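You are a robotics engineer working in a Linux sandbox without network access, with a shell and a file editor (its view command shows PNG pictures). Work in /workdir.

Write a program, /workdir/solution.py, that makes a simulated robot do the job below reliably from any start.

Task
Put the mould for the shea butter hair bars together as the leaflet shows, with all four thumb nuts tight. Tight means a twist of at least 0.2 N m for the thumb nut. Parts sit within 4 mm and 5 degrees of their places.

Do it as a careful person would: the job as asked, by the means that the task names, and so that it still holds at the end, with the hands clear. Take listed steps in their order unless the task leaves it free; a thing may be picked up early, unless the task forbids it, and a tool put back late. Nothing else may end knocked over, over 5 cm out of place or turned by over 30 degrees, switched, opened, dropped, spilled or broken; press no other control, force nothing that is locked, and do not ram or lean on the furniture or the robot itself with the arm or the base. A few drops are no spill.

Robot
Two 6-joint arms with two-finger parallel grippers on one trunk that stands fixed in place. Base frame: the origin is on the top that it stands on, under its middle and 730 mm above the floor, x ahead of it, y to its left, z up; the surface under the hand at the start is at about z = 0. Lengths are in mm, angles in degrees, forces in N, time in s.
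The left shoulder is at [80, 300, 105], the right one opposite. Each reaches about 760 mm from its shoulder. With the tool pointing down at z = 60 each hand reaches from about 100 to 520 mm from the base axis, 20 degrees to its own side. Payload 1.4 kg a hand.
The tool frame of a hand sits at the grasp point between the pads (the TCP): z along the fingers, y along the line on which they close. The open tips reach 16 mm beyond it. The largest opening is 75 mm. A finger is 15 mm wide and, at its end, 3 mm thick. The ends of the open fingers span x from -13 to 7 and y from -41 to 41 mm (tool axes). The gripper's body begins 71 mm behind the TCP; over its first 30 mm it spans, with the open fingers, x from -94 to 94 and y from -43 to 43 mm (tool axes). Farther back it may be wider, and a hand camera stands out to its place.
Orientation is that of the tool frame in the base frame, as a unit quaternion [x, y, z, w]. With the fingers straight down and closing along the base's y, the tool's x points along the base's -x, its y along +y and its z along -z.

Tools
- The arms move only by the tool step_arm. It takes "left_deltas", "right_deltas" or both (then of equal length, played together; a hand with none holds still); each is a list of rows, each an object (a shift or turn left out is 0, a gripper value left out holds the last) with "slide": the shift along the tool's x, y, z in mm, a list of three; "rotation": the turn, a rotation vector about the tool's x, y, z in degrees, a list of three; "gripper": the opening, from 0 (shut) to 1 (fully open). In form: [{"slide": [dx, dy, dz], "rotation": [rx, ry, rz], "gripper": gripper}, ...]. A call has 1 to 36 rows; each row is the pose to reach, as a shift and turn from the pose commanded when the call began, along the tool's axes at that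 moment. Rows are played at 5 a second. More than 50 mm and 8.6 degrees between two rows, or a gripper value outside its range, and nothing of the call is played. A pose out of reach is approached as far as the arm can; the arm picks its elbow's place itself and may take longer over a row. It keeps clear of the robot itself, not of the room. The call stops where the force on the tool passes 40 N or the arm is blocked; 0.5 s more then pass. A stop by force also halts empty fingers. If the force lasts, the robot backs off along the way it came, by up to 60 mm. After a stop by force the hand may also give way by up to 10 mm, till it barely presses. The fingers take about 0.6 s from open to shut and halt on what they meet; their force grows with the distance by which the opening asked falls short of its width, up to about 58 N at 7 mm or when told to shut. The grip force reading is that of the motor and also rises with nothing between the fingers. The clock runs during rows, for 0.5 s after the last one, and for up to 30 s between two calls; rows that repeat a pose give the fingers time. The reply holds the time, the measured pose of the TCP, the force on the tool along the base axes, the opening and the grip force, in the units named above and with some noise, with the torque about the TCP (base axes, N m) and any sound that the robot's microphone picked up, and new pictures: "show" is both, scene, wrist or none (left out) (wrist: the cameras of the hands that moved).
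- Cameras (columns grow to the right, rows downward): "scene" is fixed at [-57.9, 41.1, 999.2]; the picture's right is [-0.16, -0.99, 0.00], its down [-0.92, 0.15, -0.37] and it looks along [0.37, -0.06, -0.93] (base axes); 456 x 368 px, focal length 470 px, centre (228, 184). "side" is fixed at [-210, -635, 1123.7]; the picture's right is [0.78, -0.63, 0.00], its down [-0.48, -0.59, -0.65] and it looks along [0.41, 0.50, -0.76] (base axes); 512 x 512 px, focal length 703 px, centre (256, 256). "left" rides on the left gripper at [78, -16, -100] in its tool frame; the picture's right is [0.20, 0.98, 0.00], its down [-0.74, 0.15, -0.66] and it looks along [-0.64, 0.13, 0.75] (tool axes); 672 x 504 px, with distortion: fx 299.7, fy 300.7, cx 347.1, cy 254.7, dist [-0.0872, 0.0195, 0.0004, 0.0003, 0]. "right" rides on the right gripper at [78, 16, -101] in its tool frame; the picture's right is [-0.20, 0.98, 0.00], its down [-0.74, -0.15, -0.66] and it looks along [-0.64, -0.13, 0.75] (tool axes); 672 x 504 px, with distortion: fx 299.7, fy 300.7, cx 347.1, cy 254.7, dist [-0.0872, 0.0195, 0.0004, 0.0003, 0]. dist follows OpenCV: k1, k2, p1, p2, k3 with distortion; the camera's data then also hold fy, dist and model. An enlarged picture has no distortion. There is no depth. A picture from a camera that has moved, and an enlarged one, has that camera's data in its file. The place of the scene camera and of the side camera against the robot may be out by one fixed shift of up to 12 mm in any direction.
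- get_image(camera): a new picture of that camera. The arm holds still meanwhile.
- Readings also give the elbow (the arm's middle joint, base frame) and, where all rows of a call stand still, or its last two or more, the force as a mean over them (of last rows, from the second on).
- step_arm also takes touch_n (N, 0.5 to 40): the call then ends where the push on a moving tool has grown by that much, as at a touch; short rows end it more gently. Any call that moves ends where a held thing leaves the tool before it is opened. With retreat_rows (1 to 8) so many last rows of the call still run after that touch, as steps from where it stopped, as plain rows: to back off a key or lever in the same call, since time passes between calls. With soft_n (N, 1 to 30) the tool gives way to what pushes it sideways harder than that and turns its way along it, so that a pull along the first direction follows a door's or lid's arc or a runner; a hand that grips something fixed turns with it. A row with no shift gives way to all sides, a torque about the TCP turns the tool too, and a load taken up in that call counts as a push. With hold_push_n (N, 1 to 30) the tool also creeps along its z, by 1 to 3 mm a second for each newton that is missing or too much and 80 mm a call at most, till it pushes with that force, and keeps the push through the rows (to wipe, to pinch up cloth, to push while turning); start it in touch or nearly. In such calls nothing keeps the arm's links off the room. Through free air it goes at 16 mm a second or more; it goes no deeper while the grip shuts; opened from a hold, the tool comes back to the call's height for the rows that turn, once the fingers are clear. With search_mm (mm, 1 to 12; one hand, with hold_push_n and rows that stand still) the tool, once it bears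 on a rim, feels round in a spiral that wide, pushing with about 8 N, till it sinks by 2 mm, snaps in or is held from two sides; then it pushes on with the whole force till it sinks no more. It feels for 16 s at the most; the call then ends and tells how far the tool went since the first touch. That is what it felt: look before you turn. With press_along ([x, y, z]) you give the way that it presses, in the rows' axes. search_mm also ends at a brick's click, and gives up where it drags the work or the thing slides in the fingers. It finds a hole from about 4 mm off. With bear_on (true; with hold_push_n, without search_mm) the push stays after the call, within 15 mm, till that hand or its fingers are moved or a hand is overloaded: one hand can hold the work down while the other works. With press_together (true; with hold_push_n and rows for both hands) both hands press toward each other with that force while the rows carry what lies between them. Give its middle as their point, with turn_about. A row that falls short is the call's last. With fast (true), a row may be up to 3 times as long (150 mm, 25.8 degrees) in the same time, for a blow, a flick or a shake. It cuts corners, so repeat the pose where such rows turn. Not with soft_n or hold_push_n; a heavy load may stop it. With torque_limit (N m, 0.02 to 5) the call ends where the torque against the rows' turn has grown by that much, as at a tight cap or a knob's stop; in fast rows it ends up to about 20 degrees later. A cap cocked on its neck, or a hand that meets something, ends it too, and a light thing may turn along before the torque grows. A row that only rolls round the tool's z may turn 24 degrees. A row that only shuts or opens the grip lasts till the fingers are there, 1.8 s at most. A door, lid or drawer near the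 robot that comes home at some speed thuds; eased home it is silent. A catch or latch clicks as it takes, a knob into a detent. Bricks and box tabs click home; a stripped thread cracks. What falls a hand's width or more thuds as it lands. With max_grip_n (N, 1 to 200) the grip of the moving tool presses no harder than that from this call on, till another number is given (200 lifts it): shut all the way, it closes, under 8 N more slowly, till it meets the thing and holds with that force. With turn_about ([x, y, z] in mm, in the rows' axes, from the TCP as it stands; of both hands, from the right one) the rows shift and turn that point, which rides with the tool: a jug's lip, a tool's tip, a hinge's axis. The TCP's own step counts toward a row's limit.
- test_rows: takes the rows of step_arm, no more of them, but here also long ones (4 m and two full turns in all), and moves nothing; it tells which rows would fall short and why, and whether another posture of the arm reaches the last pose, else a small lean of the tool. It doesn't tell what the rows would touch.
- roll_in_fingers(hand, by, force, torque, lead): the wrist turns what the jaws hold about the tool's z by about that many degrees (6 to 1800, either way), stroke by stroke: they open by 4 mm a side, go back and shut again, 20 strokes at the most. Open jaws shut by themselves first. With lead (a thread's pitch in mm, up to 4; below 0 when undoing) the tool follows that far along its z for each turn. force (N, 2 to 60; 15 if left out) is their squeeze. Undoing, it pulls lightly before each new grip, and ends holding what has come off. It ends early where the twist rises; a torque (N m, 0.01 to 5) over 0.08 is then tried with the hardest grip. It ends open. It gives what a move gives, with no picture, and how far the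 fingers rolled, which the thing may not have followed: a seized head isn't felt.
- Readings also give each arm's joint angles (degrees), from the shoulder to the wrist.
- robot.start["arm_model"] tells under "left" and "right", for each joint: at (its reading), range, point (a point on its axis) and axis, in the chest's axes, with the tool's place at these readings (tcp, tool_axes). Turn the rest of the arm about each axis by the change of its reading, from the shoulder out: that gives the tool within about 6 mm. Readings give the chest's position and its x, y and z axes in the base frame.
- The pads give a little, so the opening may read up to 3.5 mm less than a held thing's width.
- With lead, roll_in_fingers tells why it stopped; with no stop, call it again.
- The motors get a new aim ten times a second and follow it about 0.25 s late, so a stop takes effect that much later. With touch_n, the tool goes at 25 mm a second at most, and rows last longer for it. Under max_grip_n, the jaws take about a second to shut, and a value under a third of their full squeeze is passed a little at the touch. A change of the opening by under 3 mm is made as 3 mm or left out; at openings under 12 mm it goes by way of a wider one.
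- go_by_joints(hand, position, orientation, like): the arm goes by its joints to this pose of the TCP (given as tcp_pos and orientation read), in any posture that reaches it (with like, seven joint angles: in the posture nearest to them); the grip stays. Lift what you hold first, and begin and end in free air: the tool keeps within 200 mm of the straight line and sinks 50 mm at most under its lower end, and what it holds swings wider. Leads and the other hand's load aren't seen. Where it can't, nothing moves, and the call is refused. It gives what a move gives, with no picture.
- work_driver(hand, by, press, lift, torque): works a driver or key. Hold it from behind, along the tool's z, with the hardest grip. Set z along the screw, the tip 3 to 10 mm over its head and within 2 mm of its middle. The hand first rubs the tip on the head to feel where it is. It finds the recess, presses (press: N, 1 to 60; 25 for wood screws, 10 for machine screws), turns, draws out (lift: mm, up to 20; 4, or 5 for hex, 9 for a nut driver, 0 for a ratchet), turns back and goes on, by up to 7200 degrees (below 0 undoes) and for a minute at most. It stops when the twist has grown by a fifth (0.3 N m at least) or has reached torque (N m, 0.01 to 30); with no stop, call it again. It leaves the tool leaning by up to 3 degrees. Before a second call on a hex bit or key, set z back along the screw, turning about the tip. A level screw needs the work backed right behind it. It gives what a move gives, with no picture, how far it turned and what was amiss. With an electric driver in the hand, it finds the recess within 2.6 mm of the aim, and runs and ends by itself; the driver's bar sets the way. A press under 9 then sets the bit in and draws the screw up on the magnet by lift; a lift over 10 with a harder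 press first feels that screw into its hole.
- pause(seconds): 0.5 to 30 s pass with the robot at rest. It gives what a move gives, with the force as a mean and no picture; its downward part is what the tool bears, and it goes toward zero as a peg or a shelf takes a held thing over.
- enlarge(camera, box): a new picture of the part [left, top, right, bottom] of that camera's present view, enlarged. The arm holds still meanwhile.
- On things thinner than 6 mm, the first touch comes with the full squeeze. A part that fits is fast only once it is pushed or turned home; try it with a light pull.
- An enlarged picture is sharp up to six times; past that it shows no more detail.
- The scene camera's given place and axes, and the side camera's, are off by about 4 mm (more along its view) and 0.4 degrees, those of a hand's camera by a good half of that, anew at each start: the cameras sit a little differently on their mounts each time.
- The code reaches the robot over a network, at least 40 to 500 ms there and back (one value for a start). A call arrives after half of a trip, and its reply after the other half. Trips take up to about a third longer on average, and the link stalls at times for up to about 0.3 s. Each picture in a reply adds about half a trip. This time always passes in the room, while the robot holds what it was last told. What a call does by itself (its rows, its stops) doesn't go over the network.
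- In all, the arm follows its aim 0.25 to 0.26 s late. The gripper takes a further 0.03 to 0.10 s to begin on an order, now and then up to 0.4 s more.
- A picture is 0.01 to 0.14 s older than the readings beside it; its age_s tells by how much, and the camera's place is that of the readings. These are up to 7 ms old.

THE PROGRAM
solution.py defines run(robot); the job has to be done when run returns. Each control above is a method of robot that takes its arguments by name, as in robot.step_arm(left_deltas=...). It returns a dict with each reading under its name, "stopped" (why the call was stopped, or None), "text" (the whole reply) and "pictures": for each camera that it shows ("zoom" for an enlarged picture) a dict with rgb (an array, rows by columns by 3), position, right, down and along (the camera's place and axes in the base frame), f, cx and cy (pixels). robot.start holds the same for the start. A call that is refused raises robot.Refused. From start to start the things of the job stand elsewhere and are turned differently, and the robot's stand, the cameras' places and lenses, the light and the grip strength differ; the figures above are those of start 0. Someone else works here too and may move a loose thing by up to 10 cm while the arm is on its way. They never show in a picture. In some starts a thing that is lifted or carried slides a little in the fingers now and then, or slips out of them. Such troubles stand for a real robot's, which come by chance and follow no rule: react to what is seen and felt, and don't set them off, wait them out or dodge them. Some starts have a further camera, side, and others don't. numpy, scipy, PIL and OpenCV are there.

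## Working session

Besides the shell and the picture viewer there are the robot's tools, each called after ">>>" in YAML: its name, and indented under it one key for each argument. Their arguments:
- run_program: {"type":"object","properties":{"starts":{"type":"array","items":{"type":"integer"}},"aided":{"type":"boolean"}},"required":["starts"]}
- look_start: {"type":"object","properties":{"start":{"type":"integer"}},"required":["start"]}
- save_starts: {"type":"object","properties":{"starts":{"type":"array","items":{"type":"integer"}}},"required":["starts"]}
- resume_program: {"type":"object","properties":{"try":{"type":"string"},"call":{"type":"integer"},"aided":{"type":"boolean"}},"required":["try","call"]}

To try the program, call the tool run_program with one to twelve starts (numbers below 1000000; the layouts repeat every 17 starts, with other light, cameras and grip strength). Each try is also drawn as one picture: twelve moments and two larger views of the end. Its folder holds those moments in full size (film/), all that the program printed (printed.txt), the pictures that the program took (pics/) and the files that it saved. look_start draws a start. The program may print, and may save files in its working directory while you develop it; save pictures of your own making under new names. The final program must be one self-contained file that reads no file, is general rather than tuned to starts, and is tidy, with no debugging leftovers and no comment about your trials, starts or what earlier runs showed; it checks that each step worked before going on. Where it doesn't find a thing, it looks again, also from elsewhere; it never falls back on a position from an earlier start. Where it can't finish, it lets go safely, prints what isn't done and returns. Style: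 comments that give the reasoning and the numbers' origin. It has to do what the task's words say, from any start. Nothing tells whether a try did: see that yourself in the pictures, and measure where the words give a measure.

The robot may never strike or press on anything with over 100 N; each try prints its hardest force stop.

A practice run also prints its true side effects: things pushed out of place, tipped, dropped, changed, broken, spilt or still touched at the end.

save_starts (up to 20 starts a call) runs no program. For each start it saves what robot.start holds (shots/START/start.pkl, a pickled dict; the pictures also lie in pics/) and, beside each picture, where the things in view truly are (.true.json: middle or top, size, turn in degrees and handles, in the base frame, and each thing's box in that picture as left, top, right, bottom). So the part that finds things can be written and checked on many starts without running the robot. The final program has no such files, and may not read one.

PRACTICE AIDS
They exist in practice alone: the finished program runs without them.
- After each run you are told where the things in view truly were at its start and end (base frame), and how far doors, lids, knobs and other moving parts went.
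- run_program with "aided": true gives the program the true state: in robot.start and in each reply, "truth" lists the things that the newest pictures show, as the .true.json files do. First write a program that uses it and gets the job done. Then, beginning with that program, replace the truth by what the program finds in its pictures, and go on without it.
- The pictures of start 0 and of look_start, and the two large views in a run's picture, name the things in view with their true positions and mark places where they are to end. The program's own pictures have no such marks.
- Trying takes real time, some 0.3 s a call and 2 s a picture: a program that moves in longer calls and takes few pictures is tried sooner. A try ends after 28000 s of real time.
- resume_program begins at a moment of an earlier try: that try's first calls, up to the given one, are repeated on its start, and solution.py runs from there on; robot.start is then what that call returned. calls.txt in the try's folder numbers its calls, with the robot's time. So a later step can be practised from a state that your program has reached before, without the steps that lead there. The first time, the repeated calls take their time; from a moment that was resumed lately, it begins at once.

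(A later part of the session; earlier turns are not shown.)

>>> run_program:
  starts: [0,1,2,4,5,6,7,9,11,13]
  aided: true

```text
start 0: the program ran to its end; ended at 143 s after 53 calls; force stops 0; side effects: none; picture: runs/017_start0/film.png
truly, at the start (base frame, mm): long mould wall middle [338.0, 268.0, 23.0], turned 92.0 degrees; mould end wall middle [361.0, -300.0, 28.0], turned -114.0 degrees; clamp bar middle [133.0, -36.0, 7.0], turned 103.0 degrees; long mould wall middle [398.0, 288.0, 23.0], turned 88.0 degrees; mould end wall middle [394.0, -314.0, 28.0], turned -114.0 degrees; clamp bar middle [192.0, 126.0, 7.0], turned -89.0 degrees; long divider middle [427.0, -329.0, 27.0], turned -114.0 degrees; cross divider middle [262.0, -256.0, 35.0], turned -114.0 degrees; cross divider middle [295.0, -271.0, 35.0], turned -114.0 degrees; cross divider middle [328.0, -285.0, 35.0], turned -114.0 degrees; thumb nut middle [92.0, 75.0, 8.0], turned -82.0 degrees; thumb nut middle [225.0, 357.0, 8.0], turned 3.0 degrees; thumb nut middle [450.0, 322.0, 8.0], turned -56.0 degrees; thumb nut middle [244.0, 305.0, 8.0], turned 145.0 degrees; slotted block middle [345.0, -293.0, 8.0], turned -24.0 degrees; small hair roller middle [385.0, -531.0, 31.0], turned -180.0 degrees
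truly, at the end (base frame, mm): long mould wall middle [336.0, 269.0, 23.0], turned 92.0 degrees; mould end wall middle [361.0, -300.0, 28.0], turned -114.0 degrees; clamp bar middle [132.0, -37.0, 7.0], turned 103.0 degrees; long mould wall middle [398.0, 288.0, 23.0], turned 88.0 degrees; mould end wall middle [394.0, -314.0, 28.0], turned -114.0 degrees; clamp bar middle [192.0, 126.0, 7.0], turned -89.0 degrees; long divider middle [427.0, -329.0, 27.0], turned -114.0 degrees; cross divider middle [262.0, -256.0, 35.0], turned -114.0 degrees; cross divider middle [295.0, -271.0, 35.0], turned -114.0 degrees; cross divider middle [328.0, -285.0, 35.0], turned -114.0 degrees; thumb nut middle [92.0, 75.0, 8.0], turned -82.0 degrees; thumb nut middle [225.0, 357.0, 8.0], turned 3.0 degrees; thumb nut middle [450.0, 322.0, 8.0], turned -56.0 degrees; thumb nut middle [244.0, 305.0, 8.0], turned 145.0 degrees; mould base middle [301.0, -20.0, 40.0], turned -90.0 degrees; folded grey t-shirt middle [234.0, 639.0, 13.0], turned -89.0 degrees
k 4
~~~~^^^^^^^^^^^^
  File "solution.py", line 2246, in body
    try: part,arm,g,place,spot=j.plan(kind)
                               ~~~~~~^^^^^^
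  File "solution.py", line 1777, in plan
    order = min(itertools.permutations(range(len(places))), key=lambda o: least[range(len(o)), o].sum())
  File "solution.py", line 1777, in <lambda>
    order = min(itertools.permutations(range(len(places))), key=lambda o: least[range(len(o)), o].sum())
                                                                          ~~~~~^^^^^^^^^^^^^^^^^^
IndexError: index 3 is out of bounds for axis 0 with size 3

calls 53 time 142.6 cpu 11

start 1: the program ran to its end; ended at 129 s after 52 calls; force stops 0; side effects: none; picture: runs/017_start1/film.png
truly, at the start (base frame, mm): long mould wall middle [503.0, 545.0, 23.0], turned 175.0 degrees; mould end wall middle [251.0, -97.0, 28.0], turned -99.0 degrees; clamp bar middle [132.0, 143.0, 7.0], turned 160.0 degrees; long mould wall middle [436.0, 286.0, 23.0], turned 97.0 degrees; mould end wall middle [287.0, -103.0, 28.0], turned -99.0 degrees; clamp bar middle [242.0, 380.0, 7.0], turned 37.0 degrees; long divider middle [322.0, -109.0, 27.0], turned -99.0 degrees; cross divider middle [144.0, -80.0, 35.0], turned -99.0 degrees; cross divider middle [180.0, -86.0, 35.0], turned -99.0 degrees; cross divider middle [216.0, -92.0, 35.0], turned -99.0 degrees; thumb nut middle [437.0, 481.0, 8.0], turned 97.0 degrees; thumb nut middle [141.0, 529.0, 8.0], turned -178.0 degrees; thumb nut middle [280.0, 618.0, 8.0], turned -147.0 degrees; thumb nut middle [176.0, 237.0, 8.0], turned 81.0 degrees; small hair roller middle [385.0, -331.0, 31.0], turned -180.0 degrees; large hair roller middle [319.0, -331.0, 31.0], turned -180.0 degrees
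truly, at the end (base frame, mm): long mould wall middle [503.0, 545.0, 23.0], turned 175.0 degrees; mould end wall middle [251.0, -97.0, 28.0], turned -99.0 degrees; clamp bar middle [133.0, 142.0, 7.0], turned 160.0 degrees; long mould wall middle [463.0, 292.0, 10.0], turned 96.0 degrees; mould end wall middle [287.0, -103.0, 28.0], turned -99.0 degrees; clamp bar middle [242.0, 380.0, 7.0], turned 37.0 degrees; long divider middle [322.0, -109.0, 27.0], turned -99.0 degrees; cross divider middle [144.0, -80.0, 35.0], turned -99.0 degrees; cross divider middle [180.0, -86.0, 35.0], turned -99.0 degrees; cross divider middle [216.0, -92.0, 35.0], turned -99.0 degrees; thumb nut middle [437.0, 481.0, 8.0], turned 97.0 degrees; thumb nut middle [142.0, 531.0, 8.0], turned -178.0 degrees; thumb nut middle [280.0, 618.0, 8.0], turned -147.0 degrees; thumb nut middle [176.0, 237.0, 8.0], turned 81.0 degrees; mould base middle [301.0, 180.0, 40.0], turned -90.0 degrees; small hair roller middle [385.0, -331.0, 31.0], turned -180.0 degrees
k 1
~~~~^^^^^^^^^^^^
  File "solution.py", line 2246, in body
    try: part,arm,g,place,spot=j.plan(kind)
                               ~~~~~~^^^^^^
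  File "solution.py", line 1777, in plan
    order = min(itertools.permutations(range(len(places))), key=lambda o: least[range(len(o)), o].sum())
  File "solution.py", line 1777, in <lambda>
    order = min(itertools.permutations(range(len(places))), key=lambda o: least[range(len(o)), o].sum())
                                                                          ~~~~~^^^^^^^^^^^^^^^^^^
IndexError: index 3 is out of bounds for axis 0 with size 3

calls 52 time 128.4 cpu 12

start 2: the program ran to its end; ended at 154 s after 57 calls; force stops 0; side effects: bars nut1 on the floor; bars side1 was dropped, not set down; bars nut1 was dropped, not set down; picture: runs/017_start2/film.png
truly, at the start (base frame, mm): long mould wall middle [446.0, 715.0, 23.0], turned 81.0 degrees; mould end wall middle [257.0, 99.0, 28.0], turned -92.0 degrees; clamp bar middle [192.0, 757.0, 7.0], turned 161.0 degrees; long mould wall middle [185.0, 592.0, 23.0], turned -1.0 degrees; mould end wall middle [293.0, 98.0, 28.0], turned -92.0 degrees; clamp bar middle [141.0, 522.0, 7.0], turned 165.0 degrees; long divider middle [329.0, 97.0, 27.0], turned -92.0 degrees; cross divider middle [149.0, 102.0, 35.0], turned -92.0 degrees; cross divider middle [185.0, 101.0, 35.0], turned -92.0 degrees; cross divider middle [221.0, 100.0, 35.0], turned -92.0 degrees; thumb nut middle [185.0, 391.0, 8.0], turned -126.0 degrees; thumb nut middle [16.0, 736.0, 8.0], turned -3.0 degrees; thumb nut middle [374.0, 693.0, 8.0], turned 116.0 degrees; thumb nut middle [296.0, 812.0, 8.0], turned -65.0 degrees; medium hair roller middle [385.0, -267.0, 31.0], turned -180.0 degrees; small hair roller middle [385.0, -335.0, 31.0], turned -180.0 degrees
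truly, at the end (base frame, mm): long mould wall middle [446.0, 715.0, 23.0], turned 81.0 degrees; mould end wall middle [257.0, 99.0, 28.0], turned -92.0 degrees; clamp bar middle [192.0, 757.0, 7.0], turned 161.0 degrees; long mould wall middle [189.0, 599.0, 23.0], turned -1.0 degrees; mould end wall middle [293.0, 98.0, 28.0], turned -92.0 degrees; clamp bar middle [143.0, 526.0, 7.0], turned 165.0 degrees; long divider middle [329.0, 97.0, 27.0], turned -92.0 degrees; cross divider middle [149.0, 102.0, 35.0], turned -92.0 degrees; cross divider middle [185.0, 101.0, 35.0], turned -92.0 degrees; cross divider middle [221.0, 100.0, 35.0], turned -92.0 degrees; thumb nut middle [185.0, 391.0, 8.0], turned -126.0 degrees; thumb nut middle [-29.0, 1176.0, -722.0], turned -135.0 degrees; thumb nut middle [374.0, 693.0, 8.0], turned 116.0 degrees; thumb nut middle [296.0, 812.0, 8.0], turned -65.0 degrees; mould base middle [301.0, 380.0, 40.0], turned -90.0 degrees; large hair roller middle [385.0, -199.0, 31.0], turned 180.0 degrees
k 5
~~~~^^^^^^^^^^^^
  File "solution.py", line 2246, in body
    try: part,arm,g,place,spot=j.plan(kind)
                               ~~~~~~^^^^^^
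  File "solution.py", line 1777, in plan
    order = min(itertools.permutations(range(len(places))), key=lambda o: least[range(len(o)), o].sum())
  File "solution.py", line 1777, in <lambda>
    order = min(itertools.permutations(range(len(places))), key=lambda o: least[range(len(o)), o].sum())
                                                                          ~~~~~^^^^^^^^^^^^^^^^^^
IndexError: index 3 is out of bounds for axis 0 with size 3

calls 57 time 153.9 cpu 11

start 4: the program ran to its end; ended at 204 s after 75 calls; force stops 0; side effects: none; picture: runs/017_start4/film.png
truly, at the start (base frame, mm): long mould wall middle [362.0, 452.0, 23.0], turned 81.0 degrees; mould end wall middle [279.0, -114.0, 28.0], turned -67.0 degrees; clamp bar middle [539.0, 485.0, 7.0], turned 79.0 degrees; long mould wall middle [431.0, 143.0, 23.0], turned -76.0 degrees; mould end wall middle [312.0, -99.0, 28.0], turned -67.0 degrees; clamp bar middle [296.0, 420.0, 7.0], turned -89.0 degrees; long divider middle [345.0, -85.0, 27.0], turned -67.0 degrees; cross divider middle [179.0, -156.0, 35.0], turned -67.0 degrees; cross divider middle [213.0, -142.0, 35.0], turned -67.0 degrees; cross divider middle [246.0, -128.0, 35.0], turned -67.0 degrees; thumb nut middle [165.0, 441.0, 8.0], turned -130.0 degrees; thumb nut middle [67.0, 424.0, 8.0], turned -21.0 degrees; thumb nut middle [131.0, 184.0, 8.0], turned -83.0 degrees; thumb nut middle [26.0, 564.0, 8.0], turned -157.0 degrees; small hair roller middle [385.0, -331.0, 31.0], turned -180.0 degrees; large hair roller middle [319.0, -331.0, 31.0], turned -180.0 degrees
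truly, at the end (base frame, mm): long mould wall middle [384.0, 451.0, 23.0], turned 72.0 degrees; mould end wall middle [141.0, 2.0, 23.0], turned -119.0 degrees; clamp bar middle [539.0, 485.0, 7.0], turned 79.0 degrees; long mould wall middle [431.0, 143.0, 23.0], turned -76.0 degrees; mould end wall middle [312.0, -99.0, 28.0], turned -67.0 degrees; clamp bar middle [306.0, 421.0, 7.0], turned -91.0 degrees; long divider middle [345.0, -85.0, 27.0], turned -67.0 degrees; cross divider middle [179.0, -156.0, 35.0], turned -67.0 degrees; cross divider middle [213.0, -142.0, 35.0], turned -67.0 degrees; cross divider middle [246.0, -128.0, 35.0], turned -67.0 degrees; thumb nut middle [226.0, 469.0, 8.0], turned -135.0 degrees; thumb nut middle [67.0, 424.0, 8.0], turned -21.0 degrees; thumb nut middle [131.0, 184.0, 8.0], turned -83.0 degrees; thumb nut middle [26.0, 564.0, 8.0], turned -157.0 degrees; slotted block middle [262.0, -121.0, 8.0], turned 23.0 degrees; mould base middle [301.0, 180.0, 40.0], turned -90.0 degrees
k 2
nut the nut is not where it was
~~~~^^^^^^^^^^^^
  File "solution.py", line 2246, in body
    try: part,arm,g,place,spot=j.plan(kind)
                               ~~~~~~^^^^^^
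  File "solution.py", line 1777, in plan
    order = min(itertools.permutations(range(len(places))), key=lambda o: least[range(len(o)), o].sum())
  File "solution.py", line 1777, in <lambda>
    order = min(itertools.permutations(range(len(places))), key=lambda o: least[range(len(o)), o].sum())
                                                                          ~~~~~^^^^^^^^^^^^^^^^^^
IndexError: index 1 is out of bounds for axis 0 with size 1

calls 75 time 202.6 cpu 15

start 5: the program ran to its end; ended at 129 s after 57 calls; force stops 0; side effects: none; picture: runs/017_start5/film.png
truly, at the start (base frame, mm): long mould wall middle [316.0, 227.0, 23.0], turned -82.0 degrees; mould end wall middle [307.0, -281.0, 28.0], turned -66.0 degrees; clamp bar middle [156.0, 408.0, 7.0], turned -15.0 degrees; long mould wall middle [413.0, 242.0, 23.0], turned 99.0 degrees; mould end wall middle [340.0, -267.0, 28.0], turned -66.0 degrees; clamp bar middle [444.0, 48.0, 7.0], turned 72.0 degrees; long divider middle [373.0, -252.0, 27.0], turned -66.0 degrees; cross divider middle [208.0, -324.0, 35.0], turned -66.0 degrees; cross divider middle [241.0, -310.0, 35.0], turned -66.0 degrees; cross divider middle [274.0, -295.0, 35.0], turned -66.0 degrees; thumb nut middle [252.0, 223.0, 8.0], turned -149.0 degrees; thumb nut middle [400.0, 445.0, 8.0], turned 96.0 degrees; thumb nut middle [529.0, 265.0, 8.0], turned 145.0 degrees; thumb nut middle [123.0, 216.0, 8.0], turned -127.0 degrees; slotted block middle [290.0, -288.0, 8.0], turned 24.0 degrees; small hair roller middle [385.0, -531.0, 31.0], turned -180.0 degrees
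truly, at the end (base frame, mm): long mould wall middle [316.0, 227.0, 23.0], turned -82.0 degrees; mould end wall middle [307.0, -281.0, 28.0], turned -66.0 degrees; clamp bar middle [156.0, 408.0, 7.0], turned -15.0 degrees; long mould wall middle [385.0, 242.0, 23.0], turned 92.0 degrees; mould end wall middle [340.0, -267.0, 28.0], turned -66.0 degrees; clamp bar middle [438.0, 56.0, 7.0], turned 57.0 degrees; long divider middle [373.0, -252.0, 27.0], turned -66.0 degrees; cross divider middle [208.0, -324.0, 35.0], turned -66.0 degrees; cross divider middle [241.0, -310.0, 35.0], turned -66.0 degrees; cross divider middle [274.0, -295.0, 35.0], turned -66.0 degrees; thumb nut middle [252.0, 223.0, 8.0], turned -149.0 degrees; thumb nut middle [400.0, 445.0, 8.0], turned 96.0 degrees; thumb nut middle [529.0, 265.0, 8.0], turned 145.0 degrees; thumb nut middle [123.0, 216.0, 8.0], turned -127.0 degrees; mould base middle [301.0, -20.0, 40.0], turned -90.0 degrees; slotted block middle [290.0, -288.0, 8.0], turned 24.0 degrees
k 5
~~~~^^^^^^^^^^^^
  File "solution.py", line 2246, in body
    try: part,arm,g,place,spot=j.plan(kind)
                               ~~~~~~^^^^^^
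  File "solution.py", line 1777, in plan
    order = min(itertools.permutations(range(len(places))), key=lambda o: least[range(len(o)), o].sum())
  File "solution.py", line 1777, in <lambda>
    order = min(itertools.permutations(range(len(places))), key=lambda o: least[range(len(o)), o].sum())
                                                                          ~~~~~^^^^^^^^^^^^^^^^^^
IndexError: index 3 is out of bounds for axis 0 with size 3

calls 57 time 128.2 cpu 10

start 6: the program ran to its end; ended at 130 s after 52 calls; force stops 0; side effects: none; picture: runs/017_start6/film.png
truly, at the start (base frame, mm): long mould wall middle [401.0, 394.0, 23.0], turned 2.0 degrees; mould end wall middle [260.0, -315.0, 28.0], turned -82.0 degrees; clamp bar middle [384.0, 293.0, 7.0], turned 5.0 degrees; long mould wall middle [108.0, -11.0, 23.0], turned 82.0 degrees; mould end wall middle [296.0, -310.0, 28.0], turned -82.0 degrees; clamp bar middle [418.0, 175.0, 7.0], turned 97.0 degrees; long divider middle [331.0, -305.0, 27.0], turned -82.0 degrees; cross divider middle [153.0, -329.0, 35.0], turned -82.0 degrees; cross divider middle [189.0, -324.0, 35.0], turned -82.0 degrees; cross divider middle [224.0, -319.0, 35.0], turned -82.0 degrees; thumb nut middle [124.0, 200.0, 8.0], turned 157.0 degrees; thumb nut middle [314.0, 206.0, 8.0], turned -114.0 degrees; thumb nut middle [233.0, 156.0, 8.0], turned -163.0 degrees; thumb nut middle [232.0, 355.0, 8.0], turned 41.0 degrees; slotted block middle [242.0, -317.0, 8.0], turned 8.0 degrees; small hair roller middle [385.0, -531.0, 31.0], turned -180.0 degrees
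truly, at the end (base frame, mm): long mould wall middle [395.0, 423.0, 10.0], turned -2.0 degrees; mould end wall middle [260.0, -315.0, 28.0], turned -82.0 degrees; clamp bar middle [384.0, 288.0, 7.0], turned 16.0 degrees; long mould wall middle [108.0, -11.0, 23.0], turned 82.0 degrees; mould end wall middle [296.0, -310.0, 28.0], turned -82.0 degrees; clamp bar middle [418.0, 175.0, 7.0], turned 97.0 degrees; long divider middle [331.0, -305.0, 27.0], turned -82.0 degrees; cross divider middle [153.0, -329.0, 35.0], turned -82.0 degrees; cross divider middle [189.0, -324.0, 35.0], turned -82.0 degrees; cross divider middle [224.0, -319.0, 35.0], turned -82.0 degrees; thumb nut middle [124.0, 200.0, 8.0], turned 157.0 degrees; thumb nut middle [314.0, 206.0, 8.0], turned -114.0 degrees; thumb nut middle [233.0, 156.0, 8.0], turned -163.0 degrees; thumb nut middle [227.0, 353.0, 8.0], turned 42.0 degrees; slotted block middle [242.0, -317.0, 8.0], turned 8.0 degrees; small hair roller middle [385.0, -531.0, 31.0], turned -180.0 degrees
k 3
~~~~^^^^^^^^^^^^
  File "solution.py", line 2246, in body
    try: part,arm,g,place,spot=j.plan(kind)
                               ~~~~~~^^^^^^
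  File "solution.py", line 1777, in plan
    order = min(itertools.permutations(range(len(places))), key=lambda o: least[range(len(o)), o].sum())
  File "solution.py", line 1777, in <lambda>
    order = min(itertools.permutations(range(len(places))), key=lambda o: least[range(len(o)), o].sum())
                                                                          ~~~~~^^^^^^^^^^^^^^^^^^
IndexError: index 3 is out of bounds for axis 0 with size 3

calls 52 time 129.7 cpu 11

start 7: the program ran to its end; ended at 178 s after 109 calls; force stops 0; side effects: none; picture: runs/017_start7/film.png
truly, at the start (base frame, mm): long mould wall middle [351.0, 190.0, 23.0], turned -96.0 degrees; mould end wall middle [341.0, -318.0, 28.0], turned -88.0 degrees; clamp bar middle [78.0, 128.0, 7.0], turned -121.0 degrees; long mould wall middle [401.0, 195.0, 23.0], turned 90.0 degrees; mould end wall middle [377.0, -316.0, 28.0], turned -88.0 degrees; clamp bar middle [190.0, 277.0, 7.0], turned -106.0 degrees; long divider middle [413.0, -315.0, 27.0], turned -88.0 degrees; cross divider middle [233.0, -322.0, 35.0], turned -88.0 degrees; cross divider middle [269.0, -320.0, 35.0], turned -88.0 degrees; cross divider middle [305.0, -319.0, 35.0], turned -88.0 degrees; thumb nut middle [502.0, 112.0, 8.0], turned 90.0 degrees; thumb nut middle [232.0, 118.0, 8.0], turned -175.0 degrees; thumb nut middle [144.0, -142.0, 8.0], turned 21.0 degrees; thumb nut middle [484.0, 197.0, 8.0], turned 144.0 degrees; slotted block middle [323.0, -318.0, 8.0], turned 2.0 degrees; leaflet middle [581.0, -137.0, 133.0], turned -87.0 degrees
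truly, at the end (base frame, mm): long mould wall middle [351.0, 190.0, 23.0], turned -96.0 degrees; mould end wall middle [341.0, -318.0, 28.0], turned -88.0 degrees; clamp bar middle [78.0, 128.0, 7.0], turned -121.0 degrees; long mould wall middle [399.0, 196.0, 23.0], turned 87.0 degrees; mould end wall middle [377.0, -316.0, 28.0], turned -88.0 degrees; clamp bar middle [194.0, 268.0, 7.0], turned -124.0 degrees; long divider middle [413.0, -315.0, 27.0], turned -88.0 degrees; cross divider middle [233.0, -322.0, 35.0], turned -88.0 degrees; cross divider middle [269.0, -320.0, 35.0], turned -88.0 degrees; cross divider middle [305.0, -319.0, 35.0], turned -88.0 degrees; thumb nut middle [502.0, 112.0, 8.0], turned 90.0 degrees; thumb nut middle [232.0, 118.0, 8.0], turned -175.0 degrees; thumb nut middle [195.0, -175.0, 8.0], turned 122.0 degrees; thumb nut middle [484.0, 197.0, 8.0], turned 144.0 degrees; large hair roller middle [319.0, -581.0, 31.0], turned -180.0 degrees; small hair roller middle [385.0, -581.0, 31.0], turned -180.0 degrees
k 2
~~~~^^^^^^^^^^^^
  File "solution.py", line 2246, in body
    try: part,arm,g,place,spot=j.plan(kind)
                               ~~~~~~^^^^^^
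  File "solution.py", line 1777, in plan
    order = min(itertools.permutations(range(len(places))), key=lambda o: least[range(len(o)), o].sum())
  File "solution.py", line 1777, in <lambda>
    order = min(itertools.permutations(range(len(places))), key=lambda o: least[range(len(o)), o].sum())
                                                                          ~~~~~^^^^^^^^^^^^^^^^^^
IndexError: index 3 is out of bounds for axis 0 with size 3

calls 109 time 176.7 cpu 15

start 9: the program ran to its end; ended at 120 s after 51 calls; force stops 0; side effects: none; picture: runs/017_start9/film.png
truly, at the start (base frame, mm): long mould wall middle [195.0, 760.0, 23.0], turned 6.0 degrees; mould end wall middle [346.0, 5.0, 28.0], turned -86.0 degrees; clamp bar middle [384.0, 483.0, 7.0], turned 79.0 degrees; long mould wall middle [157.0, 422.0, 23.0], turned -103.0 degrees; mould end wall middle [382.0, 8.0, 28.0], turned -86.0 degrees; clamp bar middle [459.0, 496.0, 7.0], turned 96.0 degrees; long divider middle [418.0, 10.0, 27.0], turned -86.0 degrees; cross divider middle [238.0, -3.0, 35.0], turned -86.0 degrees; cross divider middle [274.0, 0.0, 35.0], turned -86.0 degrees; cross divider middle [310.0, 3.0, 35.0], turned -86.0 degrees; thumb nut middle [243.0, 615.0, 8.0], turned 111.0 degrees; thumb nut middle [80.0, 508.0, 8.0], turned 164.0 degrees; thumb nut middle [143.0, 581.0, 8.0], turned -179.0 degrees; thumb nut middle [368.0, 599.0, 8.0], turned 108.0 degrees; large hair roller middle [385.0, -299.0, 31.0], turned 180.0 degrees; small hair roller middle [385.0, -231.0, 31.0], turned -180.0 degrees
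truly, at the end (base frame, mm): long mould wall middle [195.0, 760.0, 23.0], turned 6.0 degrees; mould end wall middle [346.0, 5.0, 28.0], turned -86.0 degrees; clamp bar middle [368.0, 479.0, 7.0], turned 101.0 degrees; long mould wall middle [145.0, 429.0, 23.0], turned -89.0 degrees; mould end wall middle [382.0, 8.0, 28.0], turned -86.0 degrees; clamp bar middle [459.0, 496.0, 7.0], turned 96.0 degrees; long divider middle [418.0, 10.0, 27.0], turned -86.0 degrees; cross divider middle [238.0, -3.0, 35.0], turned -86.0 degrees; cross divider middle [274.0, 0.0, 35.0], turned -86.0 degrees; cross divider middle [310.0, 3.0, 35.0], turned -86.0 degrees; thumb nut middle [243.0, 615.0, 8.0], turned 111.0 degrees; thumb nut middle [79.0, 505.0, 8.0], turned 164.0 degrees; thumb nut middle [143.0, 581.0, 8.0], turned -179.0 degrees; thumb nut middle [368.0, 599.0, 8.0], turned 108.0 degrees; small hair roller middle [385.0, -231.0, 31.0], turned -180.0 degrees; mould base middle [301.0, 280.0, 40.0], turned -90.0 degrees
k 3
~~~~^^^^^^^^^^^^
  File "solution.py", line 2246, in body
    try: part,arm,g,place,spot=j.plan(kind)
                               ~~~~~~^^^^^^
  File "solution.py", line 1777, in plan
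    order = min(itertools.permutations(range(len(places))), key=lambda o: least[range(len(o)), o].sum())
  File "solution.py", line 1777, in <lambda>
    order = min(itertools.permutations(range(len(places))), key=lambda o: least[range(len(o)), o].sum())
                                                                          ~~~~~^^^^^^^^^^^^^^^^^^
IndexError: index 3 is out of bounds for axis 0 with size 3

calls 51 time 119.6 cpu 12

start 11: the program ran to its end; ended at 119 s after 53 calls; force stops 0; side effects: none; picture: runs/017_start11/film.png
truly, at the start (base frame, mm): long mould wall middle [364.0, 331.0, 23.0], turned -92.0 degrees; mould end wall middle [304.0, -274.0, 28.0], turned -103.0 degrees; clamp bar middle [241.0, 294.0, 7.0], turned -101.0 degrees; long mould wall middle [472.0, 340.0, 23.0], turned -107.0 degrees; mould end wall middle [339.0, -282.0, 28.0], turned -103.0 degrees; clamp bar middle [103.0, 86.0, 7.0], turned 121.0 degrees; long divider middle [374.0, -290.0, 27.0], turned -103.0 degrees; cross divider middle [199.0, -250.0, 35.0], turned -103.0 degrees; cross divider middle [234.0, -258.0, 35.0], turned -103.0 degrees; cross divider middle [269.0, -266.0, 35.0], turned -103.0 degrees; thumb nut middle [305.0, 351.0, 8.0], turned 25.0 degrees; thumb nut middle [206.0, 432.0, 8.0], turned 177.0 degrees; thumb nut middle [312.0, 428.0, 8.0], turned 158.0 degrees; thumb nut middle [130.0, 240.0, 8.0], turned 151.0 degrees; slotted block middle [287.0, -270.0, 8.0], turned -13.0 degrees; small hair roller middle [385.0, -481.0, 31.0], turned -180.0 degrees
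truly, at the end (base frame, mm): long mould wall middle [364.0, 329.0, 23.0], turned -92.0 degrees; mould end wall middle [304.0, -274.0, 28.0], turned -103.0 degrees; clamp bar middle [240.0, 295.0, 7.0], turned -101.0 degrees; long mould wall middle [472.0, 340.0, 23.0], turned -107.0 degrees; mould end wall middle [339.0, -282.0, 28.0], turned -103.0 degrees; clamp bar middle [103.0, 86.0, 7.0], turned 121.0 degrees; long divider middle [374.0, -290.0, 27.0], turned -103.0 degrees; cross divider middle [199.0, -250.0, 35.0], turned -103.0 degrees; cross divider middle [234.0, -258.0, 35.0], turned -103.0 degrees; cross divider middle [269.0, -266.0, 35.0], turned -103.0 degrees; thumb nut middle [304.0, 351.0, 8.0], turned 24.0 degrees; thumb nut middle [206.0, 432.0, 8.0], turned 177.0 degrees; thumb nut middle [312.0, 428.0, 8.0], turned 158.0 degrees; thumb nut middle [130.0, 240.0, 8.0], turned 151.0 degrees; slotted block middle [287.0, -270.0, 8.0], turned -13.0 degrees; leaflet middle [557.0, -85.0, 133.0], turned -83.0 degrees
k 5
~~~~^^^^^^^^^^^^
  File "solution.py", line 2246, in body
    try: part,arm,g,place,spot=j.plan(kind)
                               ~~~~~~^^^^^^
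  File "solution.py", line 1777, in plan
    order = min(itertools.permutations(range(len(places))), key=lambda o: least[range(len(o)), o].sum())
  File "solution.py", line 1777, in <lambda>
    order = min(itertools.permutations(range(len(places))), key=lambda o: least[range(len(o)), o].sum())
                                                                          ~~~~~^^^^^^^^^^^^^^^^^^
IndexError: index 3 is out of bounds for axis 0 with size 3

calls 53 time 119.3 cpu 10

start 13: the program ran to its end; ended at 138 s after 50 calls; force stops 0; side effects: none; picture: runs/017_start13/film.png
truly, at the start (base frame, mm): long mould wall middle [324.0, 543.0, 23.0], turned -90.0 degrees; mould end wall middle [229.0, 37.0, 28.0], turned -82.0 degrees; clamp bar middle [113.0, 459.0, 7.0], turned 159.0 degrees; long mould wall middle [405.0, 548.0, 23.0], turned -95.0 degrees; mould end wall middle [264.0, 42.0, 28.0], turned -82.0 degrees; clamp bar middle [248.0, 486.0, 7.0], turned -65.0 degrees; long divider middle [300.0, 47.0, 27.0], turned -82.0 degrees; cross divider middle [122.0, 22.0, 35.0], turned -82.0 degrees; cross divider middle [157.0, 27.0, 35.0], turned -82.0 degrees; cross divider middle [193.0, 32.0, 35.0], turned -82.0 degrees; thumb nut middle [233.0, 603.0, 8.0], turned -58.0 degrees; thumb nut middle [307.0, 711.0, 8.0], turned 128.0 degrees; thumb nut middle [194.0, 383.0, 8.0], turned 146.0 degrees; thumb nut middle [136.0, 594.0, 8.0], turned -76.0 degrees; large hair roller middle [385.0, -299.0, 31.0], turned 180.0 degrees; small hair roller middle [385.0, -231.0, 31.0], turned -180.0 degrees
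truly, at the end (base frame, mm): long mould wall middle [335.0, 536.0, 23.0], turned -89.0 degrees; mould end wall middle [229.0, 37.0, 28.0], turned -82.0 degrees; clamp bar middle [113.0, 459.0, 7.0], turned 159.0 degrees; long mould wall middle [405.0, 548.0, 23.0], turned -95.0 degrees; mould end wall middle [264.0, 42.0, 28.0], turned -82.0 degrees; clamp bar middle [249.0, 487.0, 7.0], turned -65.0 degrees; long divider middle [300.0, 47.0, 27.0], turned -82.0 degrees; cross divider middle [122.0, 22.0, 35.0], turned -82.0 degrees; cross divider middle [157.0, 27.0, 35.0], turned -82.0 degrees; cross divider middle [193.0, 32.0, 35.0], turned -82.0 degrees; thumb nut middle [235.0, 605.0, 8.0], turned -54.0 degrees; thumb nut middle [307.0, 711.0, 8.0], turned 128.0 degrees; thumb nut middle [194.0, 383.0, 8.0], turned 146.0 degrees; thumb nut middle [136.0, 594.0, 8.0], turned -76.0 degrees; large hair roller middle [385.0, -299.0, 31.0], turned 180.0 degrees; medium hair roller middle [319.0, -299.0, 31.0], turned -180.0 degrees
k 1
~~~~^^^^^^^^^^^^
  File "solution.py", line 2246, in body
    try: part,arm,g,place,spot=j.plan(kind)
                               ~~~~~~^^^^^^
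  File "solution.py", line 1777, in plan
    order = min(itertools.permutations(range(len(places))), key=lambda o: least[range(len(o)), o].sum())
  File "solution.py", line 1777, in <lambda>
    order = min(itertools.permutations(range(len(places))), key=lambda o: least[range(len(o)), o].sum())
                                                                          ~~~~~^^^^^^^^^^^^^^^^^^
IndexError: index 3 is out of bounds for axis 0 with size 3

calls 50 time 136.6 cpu 10
```

```bash
cd /workdir; ls; ls src; wc -l src/*.py; cat build.sh; cat dev_head.py; cat r_full.py
```

```text
__pycache__
a.txt
an1.py
an10.py
an11.py
an12.py
an13.py
an2.py
an3.py
an4.py
an5.py
an6.py
an7.py
an8.py
an9.py
b.txt
build.sh
bundle.py
bundle2.py
chk.py
crop.py
dev_draw.py
dev_hand.py
dev_head.py
dev_search0.py
devlib.py
edit.py
exp1.py
exp2.py
exp3.py
exp4.py
exp_base.py
layouts.pkl
log11.pkl
m1.py
m2.py
mem.txt
mklay.py
monitor.sh
mont.py
names.py
old
pics
plot.py
r_drop.py
r_exp5.py
r_full.py
r_mix.py
r_nut.py
r_survey.py
replay.py
runs
shots
show.py
solution.py
src
start0
t1.py
t10.py
t11.py
t12.py
t13.py
t14.py
t15.py
t16.py
t17.py
t18.py
t19.py
t2.py
t20.py
t21.py
t22.py
t23.py
t3.py
t4.py
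t5.py
t6.py
t7.py
t8.py
t9.py
tl.py
v
a_geom.py
b_shapes.py
c_sight.py
d_world.py
e_arm.py
f_find.py
g_plan.py
h_survey.py
i_job.py
   168 src/a_geom.py
   198 src/b_shapes.py
   160 src/c_sight.py
   304 src/d_world.py
   316 src/e_arm.py
   138 src/f_find.py
   165 src/g_plan.py
   193 src/h_survey.py
   517 src/i_job.py
  2159 total
#!/bin/bash
# usage: build.sh file...   (dev build)
cd /workdir; cat src/a_*.py dev_head.py src/[b-z]_*.py "$@" > solution.py; python3 -m py_compile solution.py && echo built $(wc -l < solution.py)
import gc, pickle, os, time, sys, traceback, io
LOG=[]; DEV={'calls':0,'t':0,'f':None,'on':False,'replies':[],'t0':time.time(),'limit':6300}
np.set_printoptions(precision=1,suppress=True,linewidth=200)
class Rec:
    def __init__(s,robot): s.robot=robot; s.start=robot.start; s.Refused=robot.Refused
    def __getattr__(s,name):
        f=getattr(s.robot,name)
        def call(**k):
            if time.time()-DEV['t0']>DEV['limit']: print('WALL LIMIT'); raise SystemExit
            r=f(**k); DEV['calls']+=1; DEV['t']=r.get('time_s',DEV['t'])
            if name in('get_image','enlarge'):
                for p in r['pictures'].values(): p['ordinal']=sum(x[0] in('get_image','enlarge') for x in DEV['replies'])
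            DEV['replies'].append((name,k,{a:b for a,b in r.items() if a!='pictures'}))
            if r.get('stopped') or 'sound' in r['text'] or 'heard' in r['text'] or name not in('step_arm','get_image','enlarge','go_by_joints'): TRACE('say',name+' -> '+' | '.join(l for l in r['text'].split('\n') if not l.startswith(('left_','right_','chest','time_s'))))
            return r
        return call
class Pk(pickle.Pickler):
    def persistent_id(s,o):
        if isinstance(o,Rec): return ('robot',)
        if isinstance(o,Shape): return ('shape',[k for k,v in SHAPES.items() if v is o][0])
        if isinstance(o,type) and globals().get(o.__name__) is o and o.__module__==Rec.__module__: return ('class',o.__name__)
def dump(o,name):
    with open(name,'wb') as f: Pk(f).dump(o)
def undump(name,robot=None):
    class U(pickle.Unpickler):
        def persistent_load(s,p): return robot if p[0]=='robot' else SHAPES[p[1]] if p[0]=='shape' else globals()[p[1]]
    return U(open(name,'rb')).load()
def TRACE(tag,*a):
    if not DEV['on']:
        LOG.append((tag,)+a); return
    if DEV['f'] is None: DEV['f']=open('log.txt','w')
    if tag=='say': print('%4d %6.1f'%(DEV['calls'],DEV['t']),*a,file=DEV['f'],flush=True)
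    elif tag=='view':
        gc.collect(); b,v,name=a; im=v.rgb.copy(); m=getattr(v,'marks',None)
        if name in('find','refind'):
            th=b.world.present(); keep=[(t.count,t.match,t.fill) for t in th]; judge(b.world,v,th); m=v.marks
            for t,k in zip(th,keep): t.count,t.match,t.fill=k
        if name in('watch','own'): DEV.setdefault('keep',[]).append((DEV['calls'],name,v.ordinal,v.focal,v.centre,v.dist,v.camera.pose(),[(t.kind,t.pose(),t.match) for t in v.all],[(a.name,a.q.copy(),a.tool.local.copy(),a.opening) for a in b.arms],~b.world.arms[0].hides(v.camera,m.where) if 0 else None))
        if m is not None:
            for u,f in zip(m.pixels[m.on_edge],m.found[m.on_edge]): cv2.circle(im,(int(u[0]*16),int(u[1]*16)),12,(0,255,0) if f>.5 else (255,0,0),-1,cv2.LINE_AA,4)
        cv2.imwrite('o%04d%s.jpg'%(DEV['calls'],name[0] if name in('watch','again','refind') else ''),im[...,::-1],[cv2.IMWRITE_JPEG_QUALITY,88])
        TRACE('say','  view',name,' '.join('%s%d/%d/%d'%(t.kind[:2],t.count,100*t.match,100*t.fill) for t in b.world.present() if t.count and (t in m.things or t in getattr(v,'all',()))))
    elif tag=='checkpoint':
        ov=a[0].overview; 
        if ov is not None: ov.kept={}; ov.marks=None; sm=ov.smooth; ov.smooth=None
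        for arm in a[0].arms: arm.first_view.smooth=None; arm.first_view.rgb=None
        if ov is not None: ov.smooth=sm
    elif tag in('move','follow'):
        s=a[0]; LOG.append((tag,s.name,DEV['calls'],s.reading.copy(),s.aim.copy(),s.q.copy(),s.reply[s.name+'_contact_force'],s.reply[s.name+'_moment'])+a[1:])
def restore_job(name,robot=None):
    j=undump(name,robot)
    if j.overview is not None: j.overview.smooth=cv2.GaussianBlur(j.overview.rgb.astype(np.float32),(0,0),0.7)
    return j
def save(): pickle.dump((LOG,DEV['replies'],DEV.get('keep')),open('log.pkl','wb'))
def dev_run(robot,body):
    DEV['on']=True; pickle.dump({k:v for k,v in robot.start.items() if k!='pictures'},open('start.pkl','wb'))
    try: body(Rec(robot))
    except SystemExit: print('exit')
    except Exception: print(traceback.format_exc()[-600:]); TRACE('say',traceback.format_exc())
    finally: save(); print('calls',DEV['calls'],'time',DEV['t'],'cpu %.0f'%time.process_time())
def run(robot):
    def body(robot):
        j=Job(robot)
        try:
            j.park(); j.assemble()
        except (Hopeless,Trouble) as e: print(e); TRACE('say','HOPELESS',e)
        j.finish()
    dev_run(robot,body)
```

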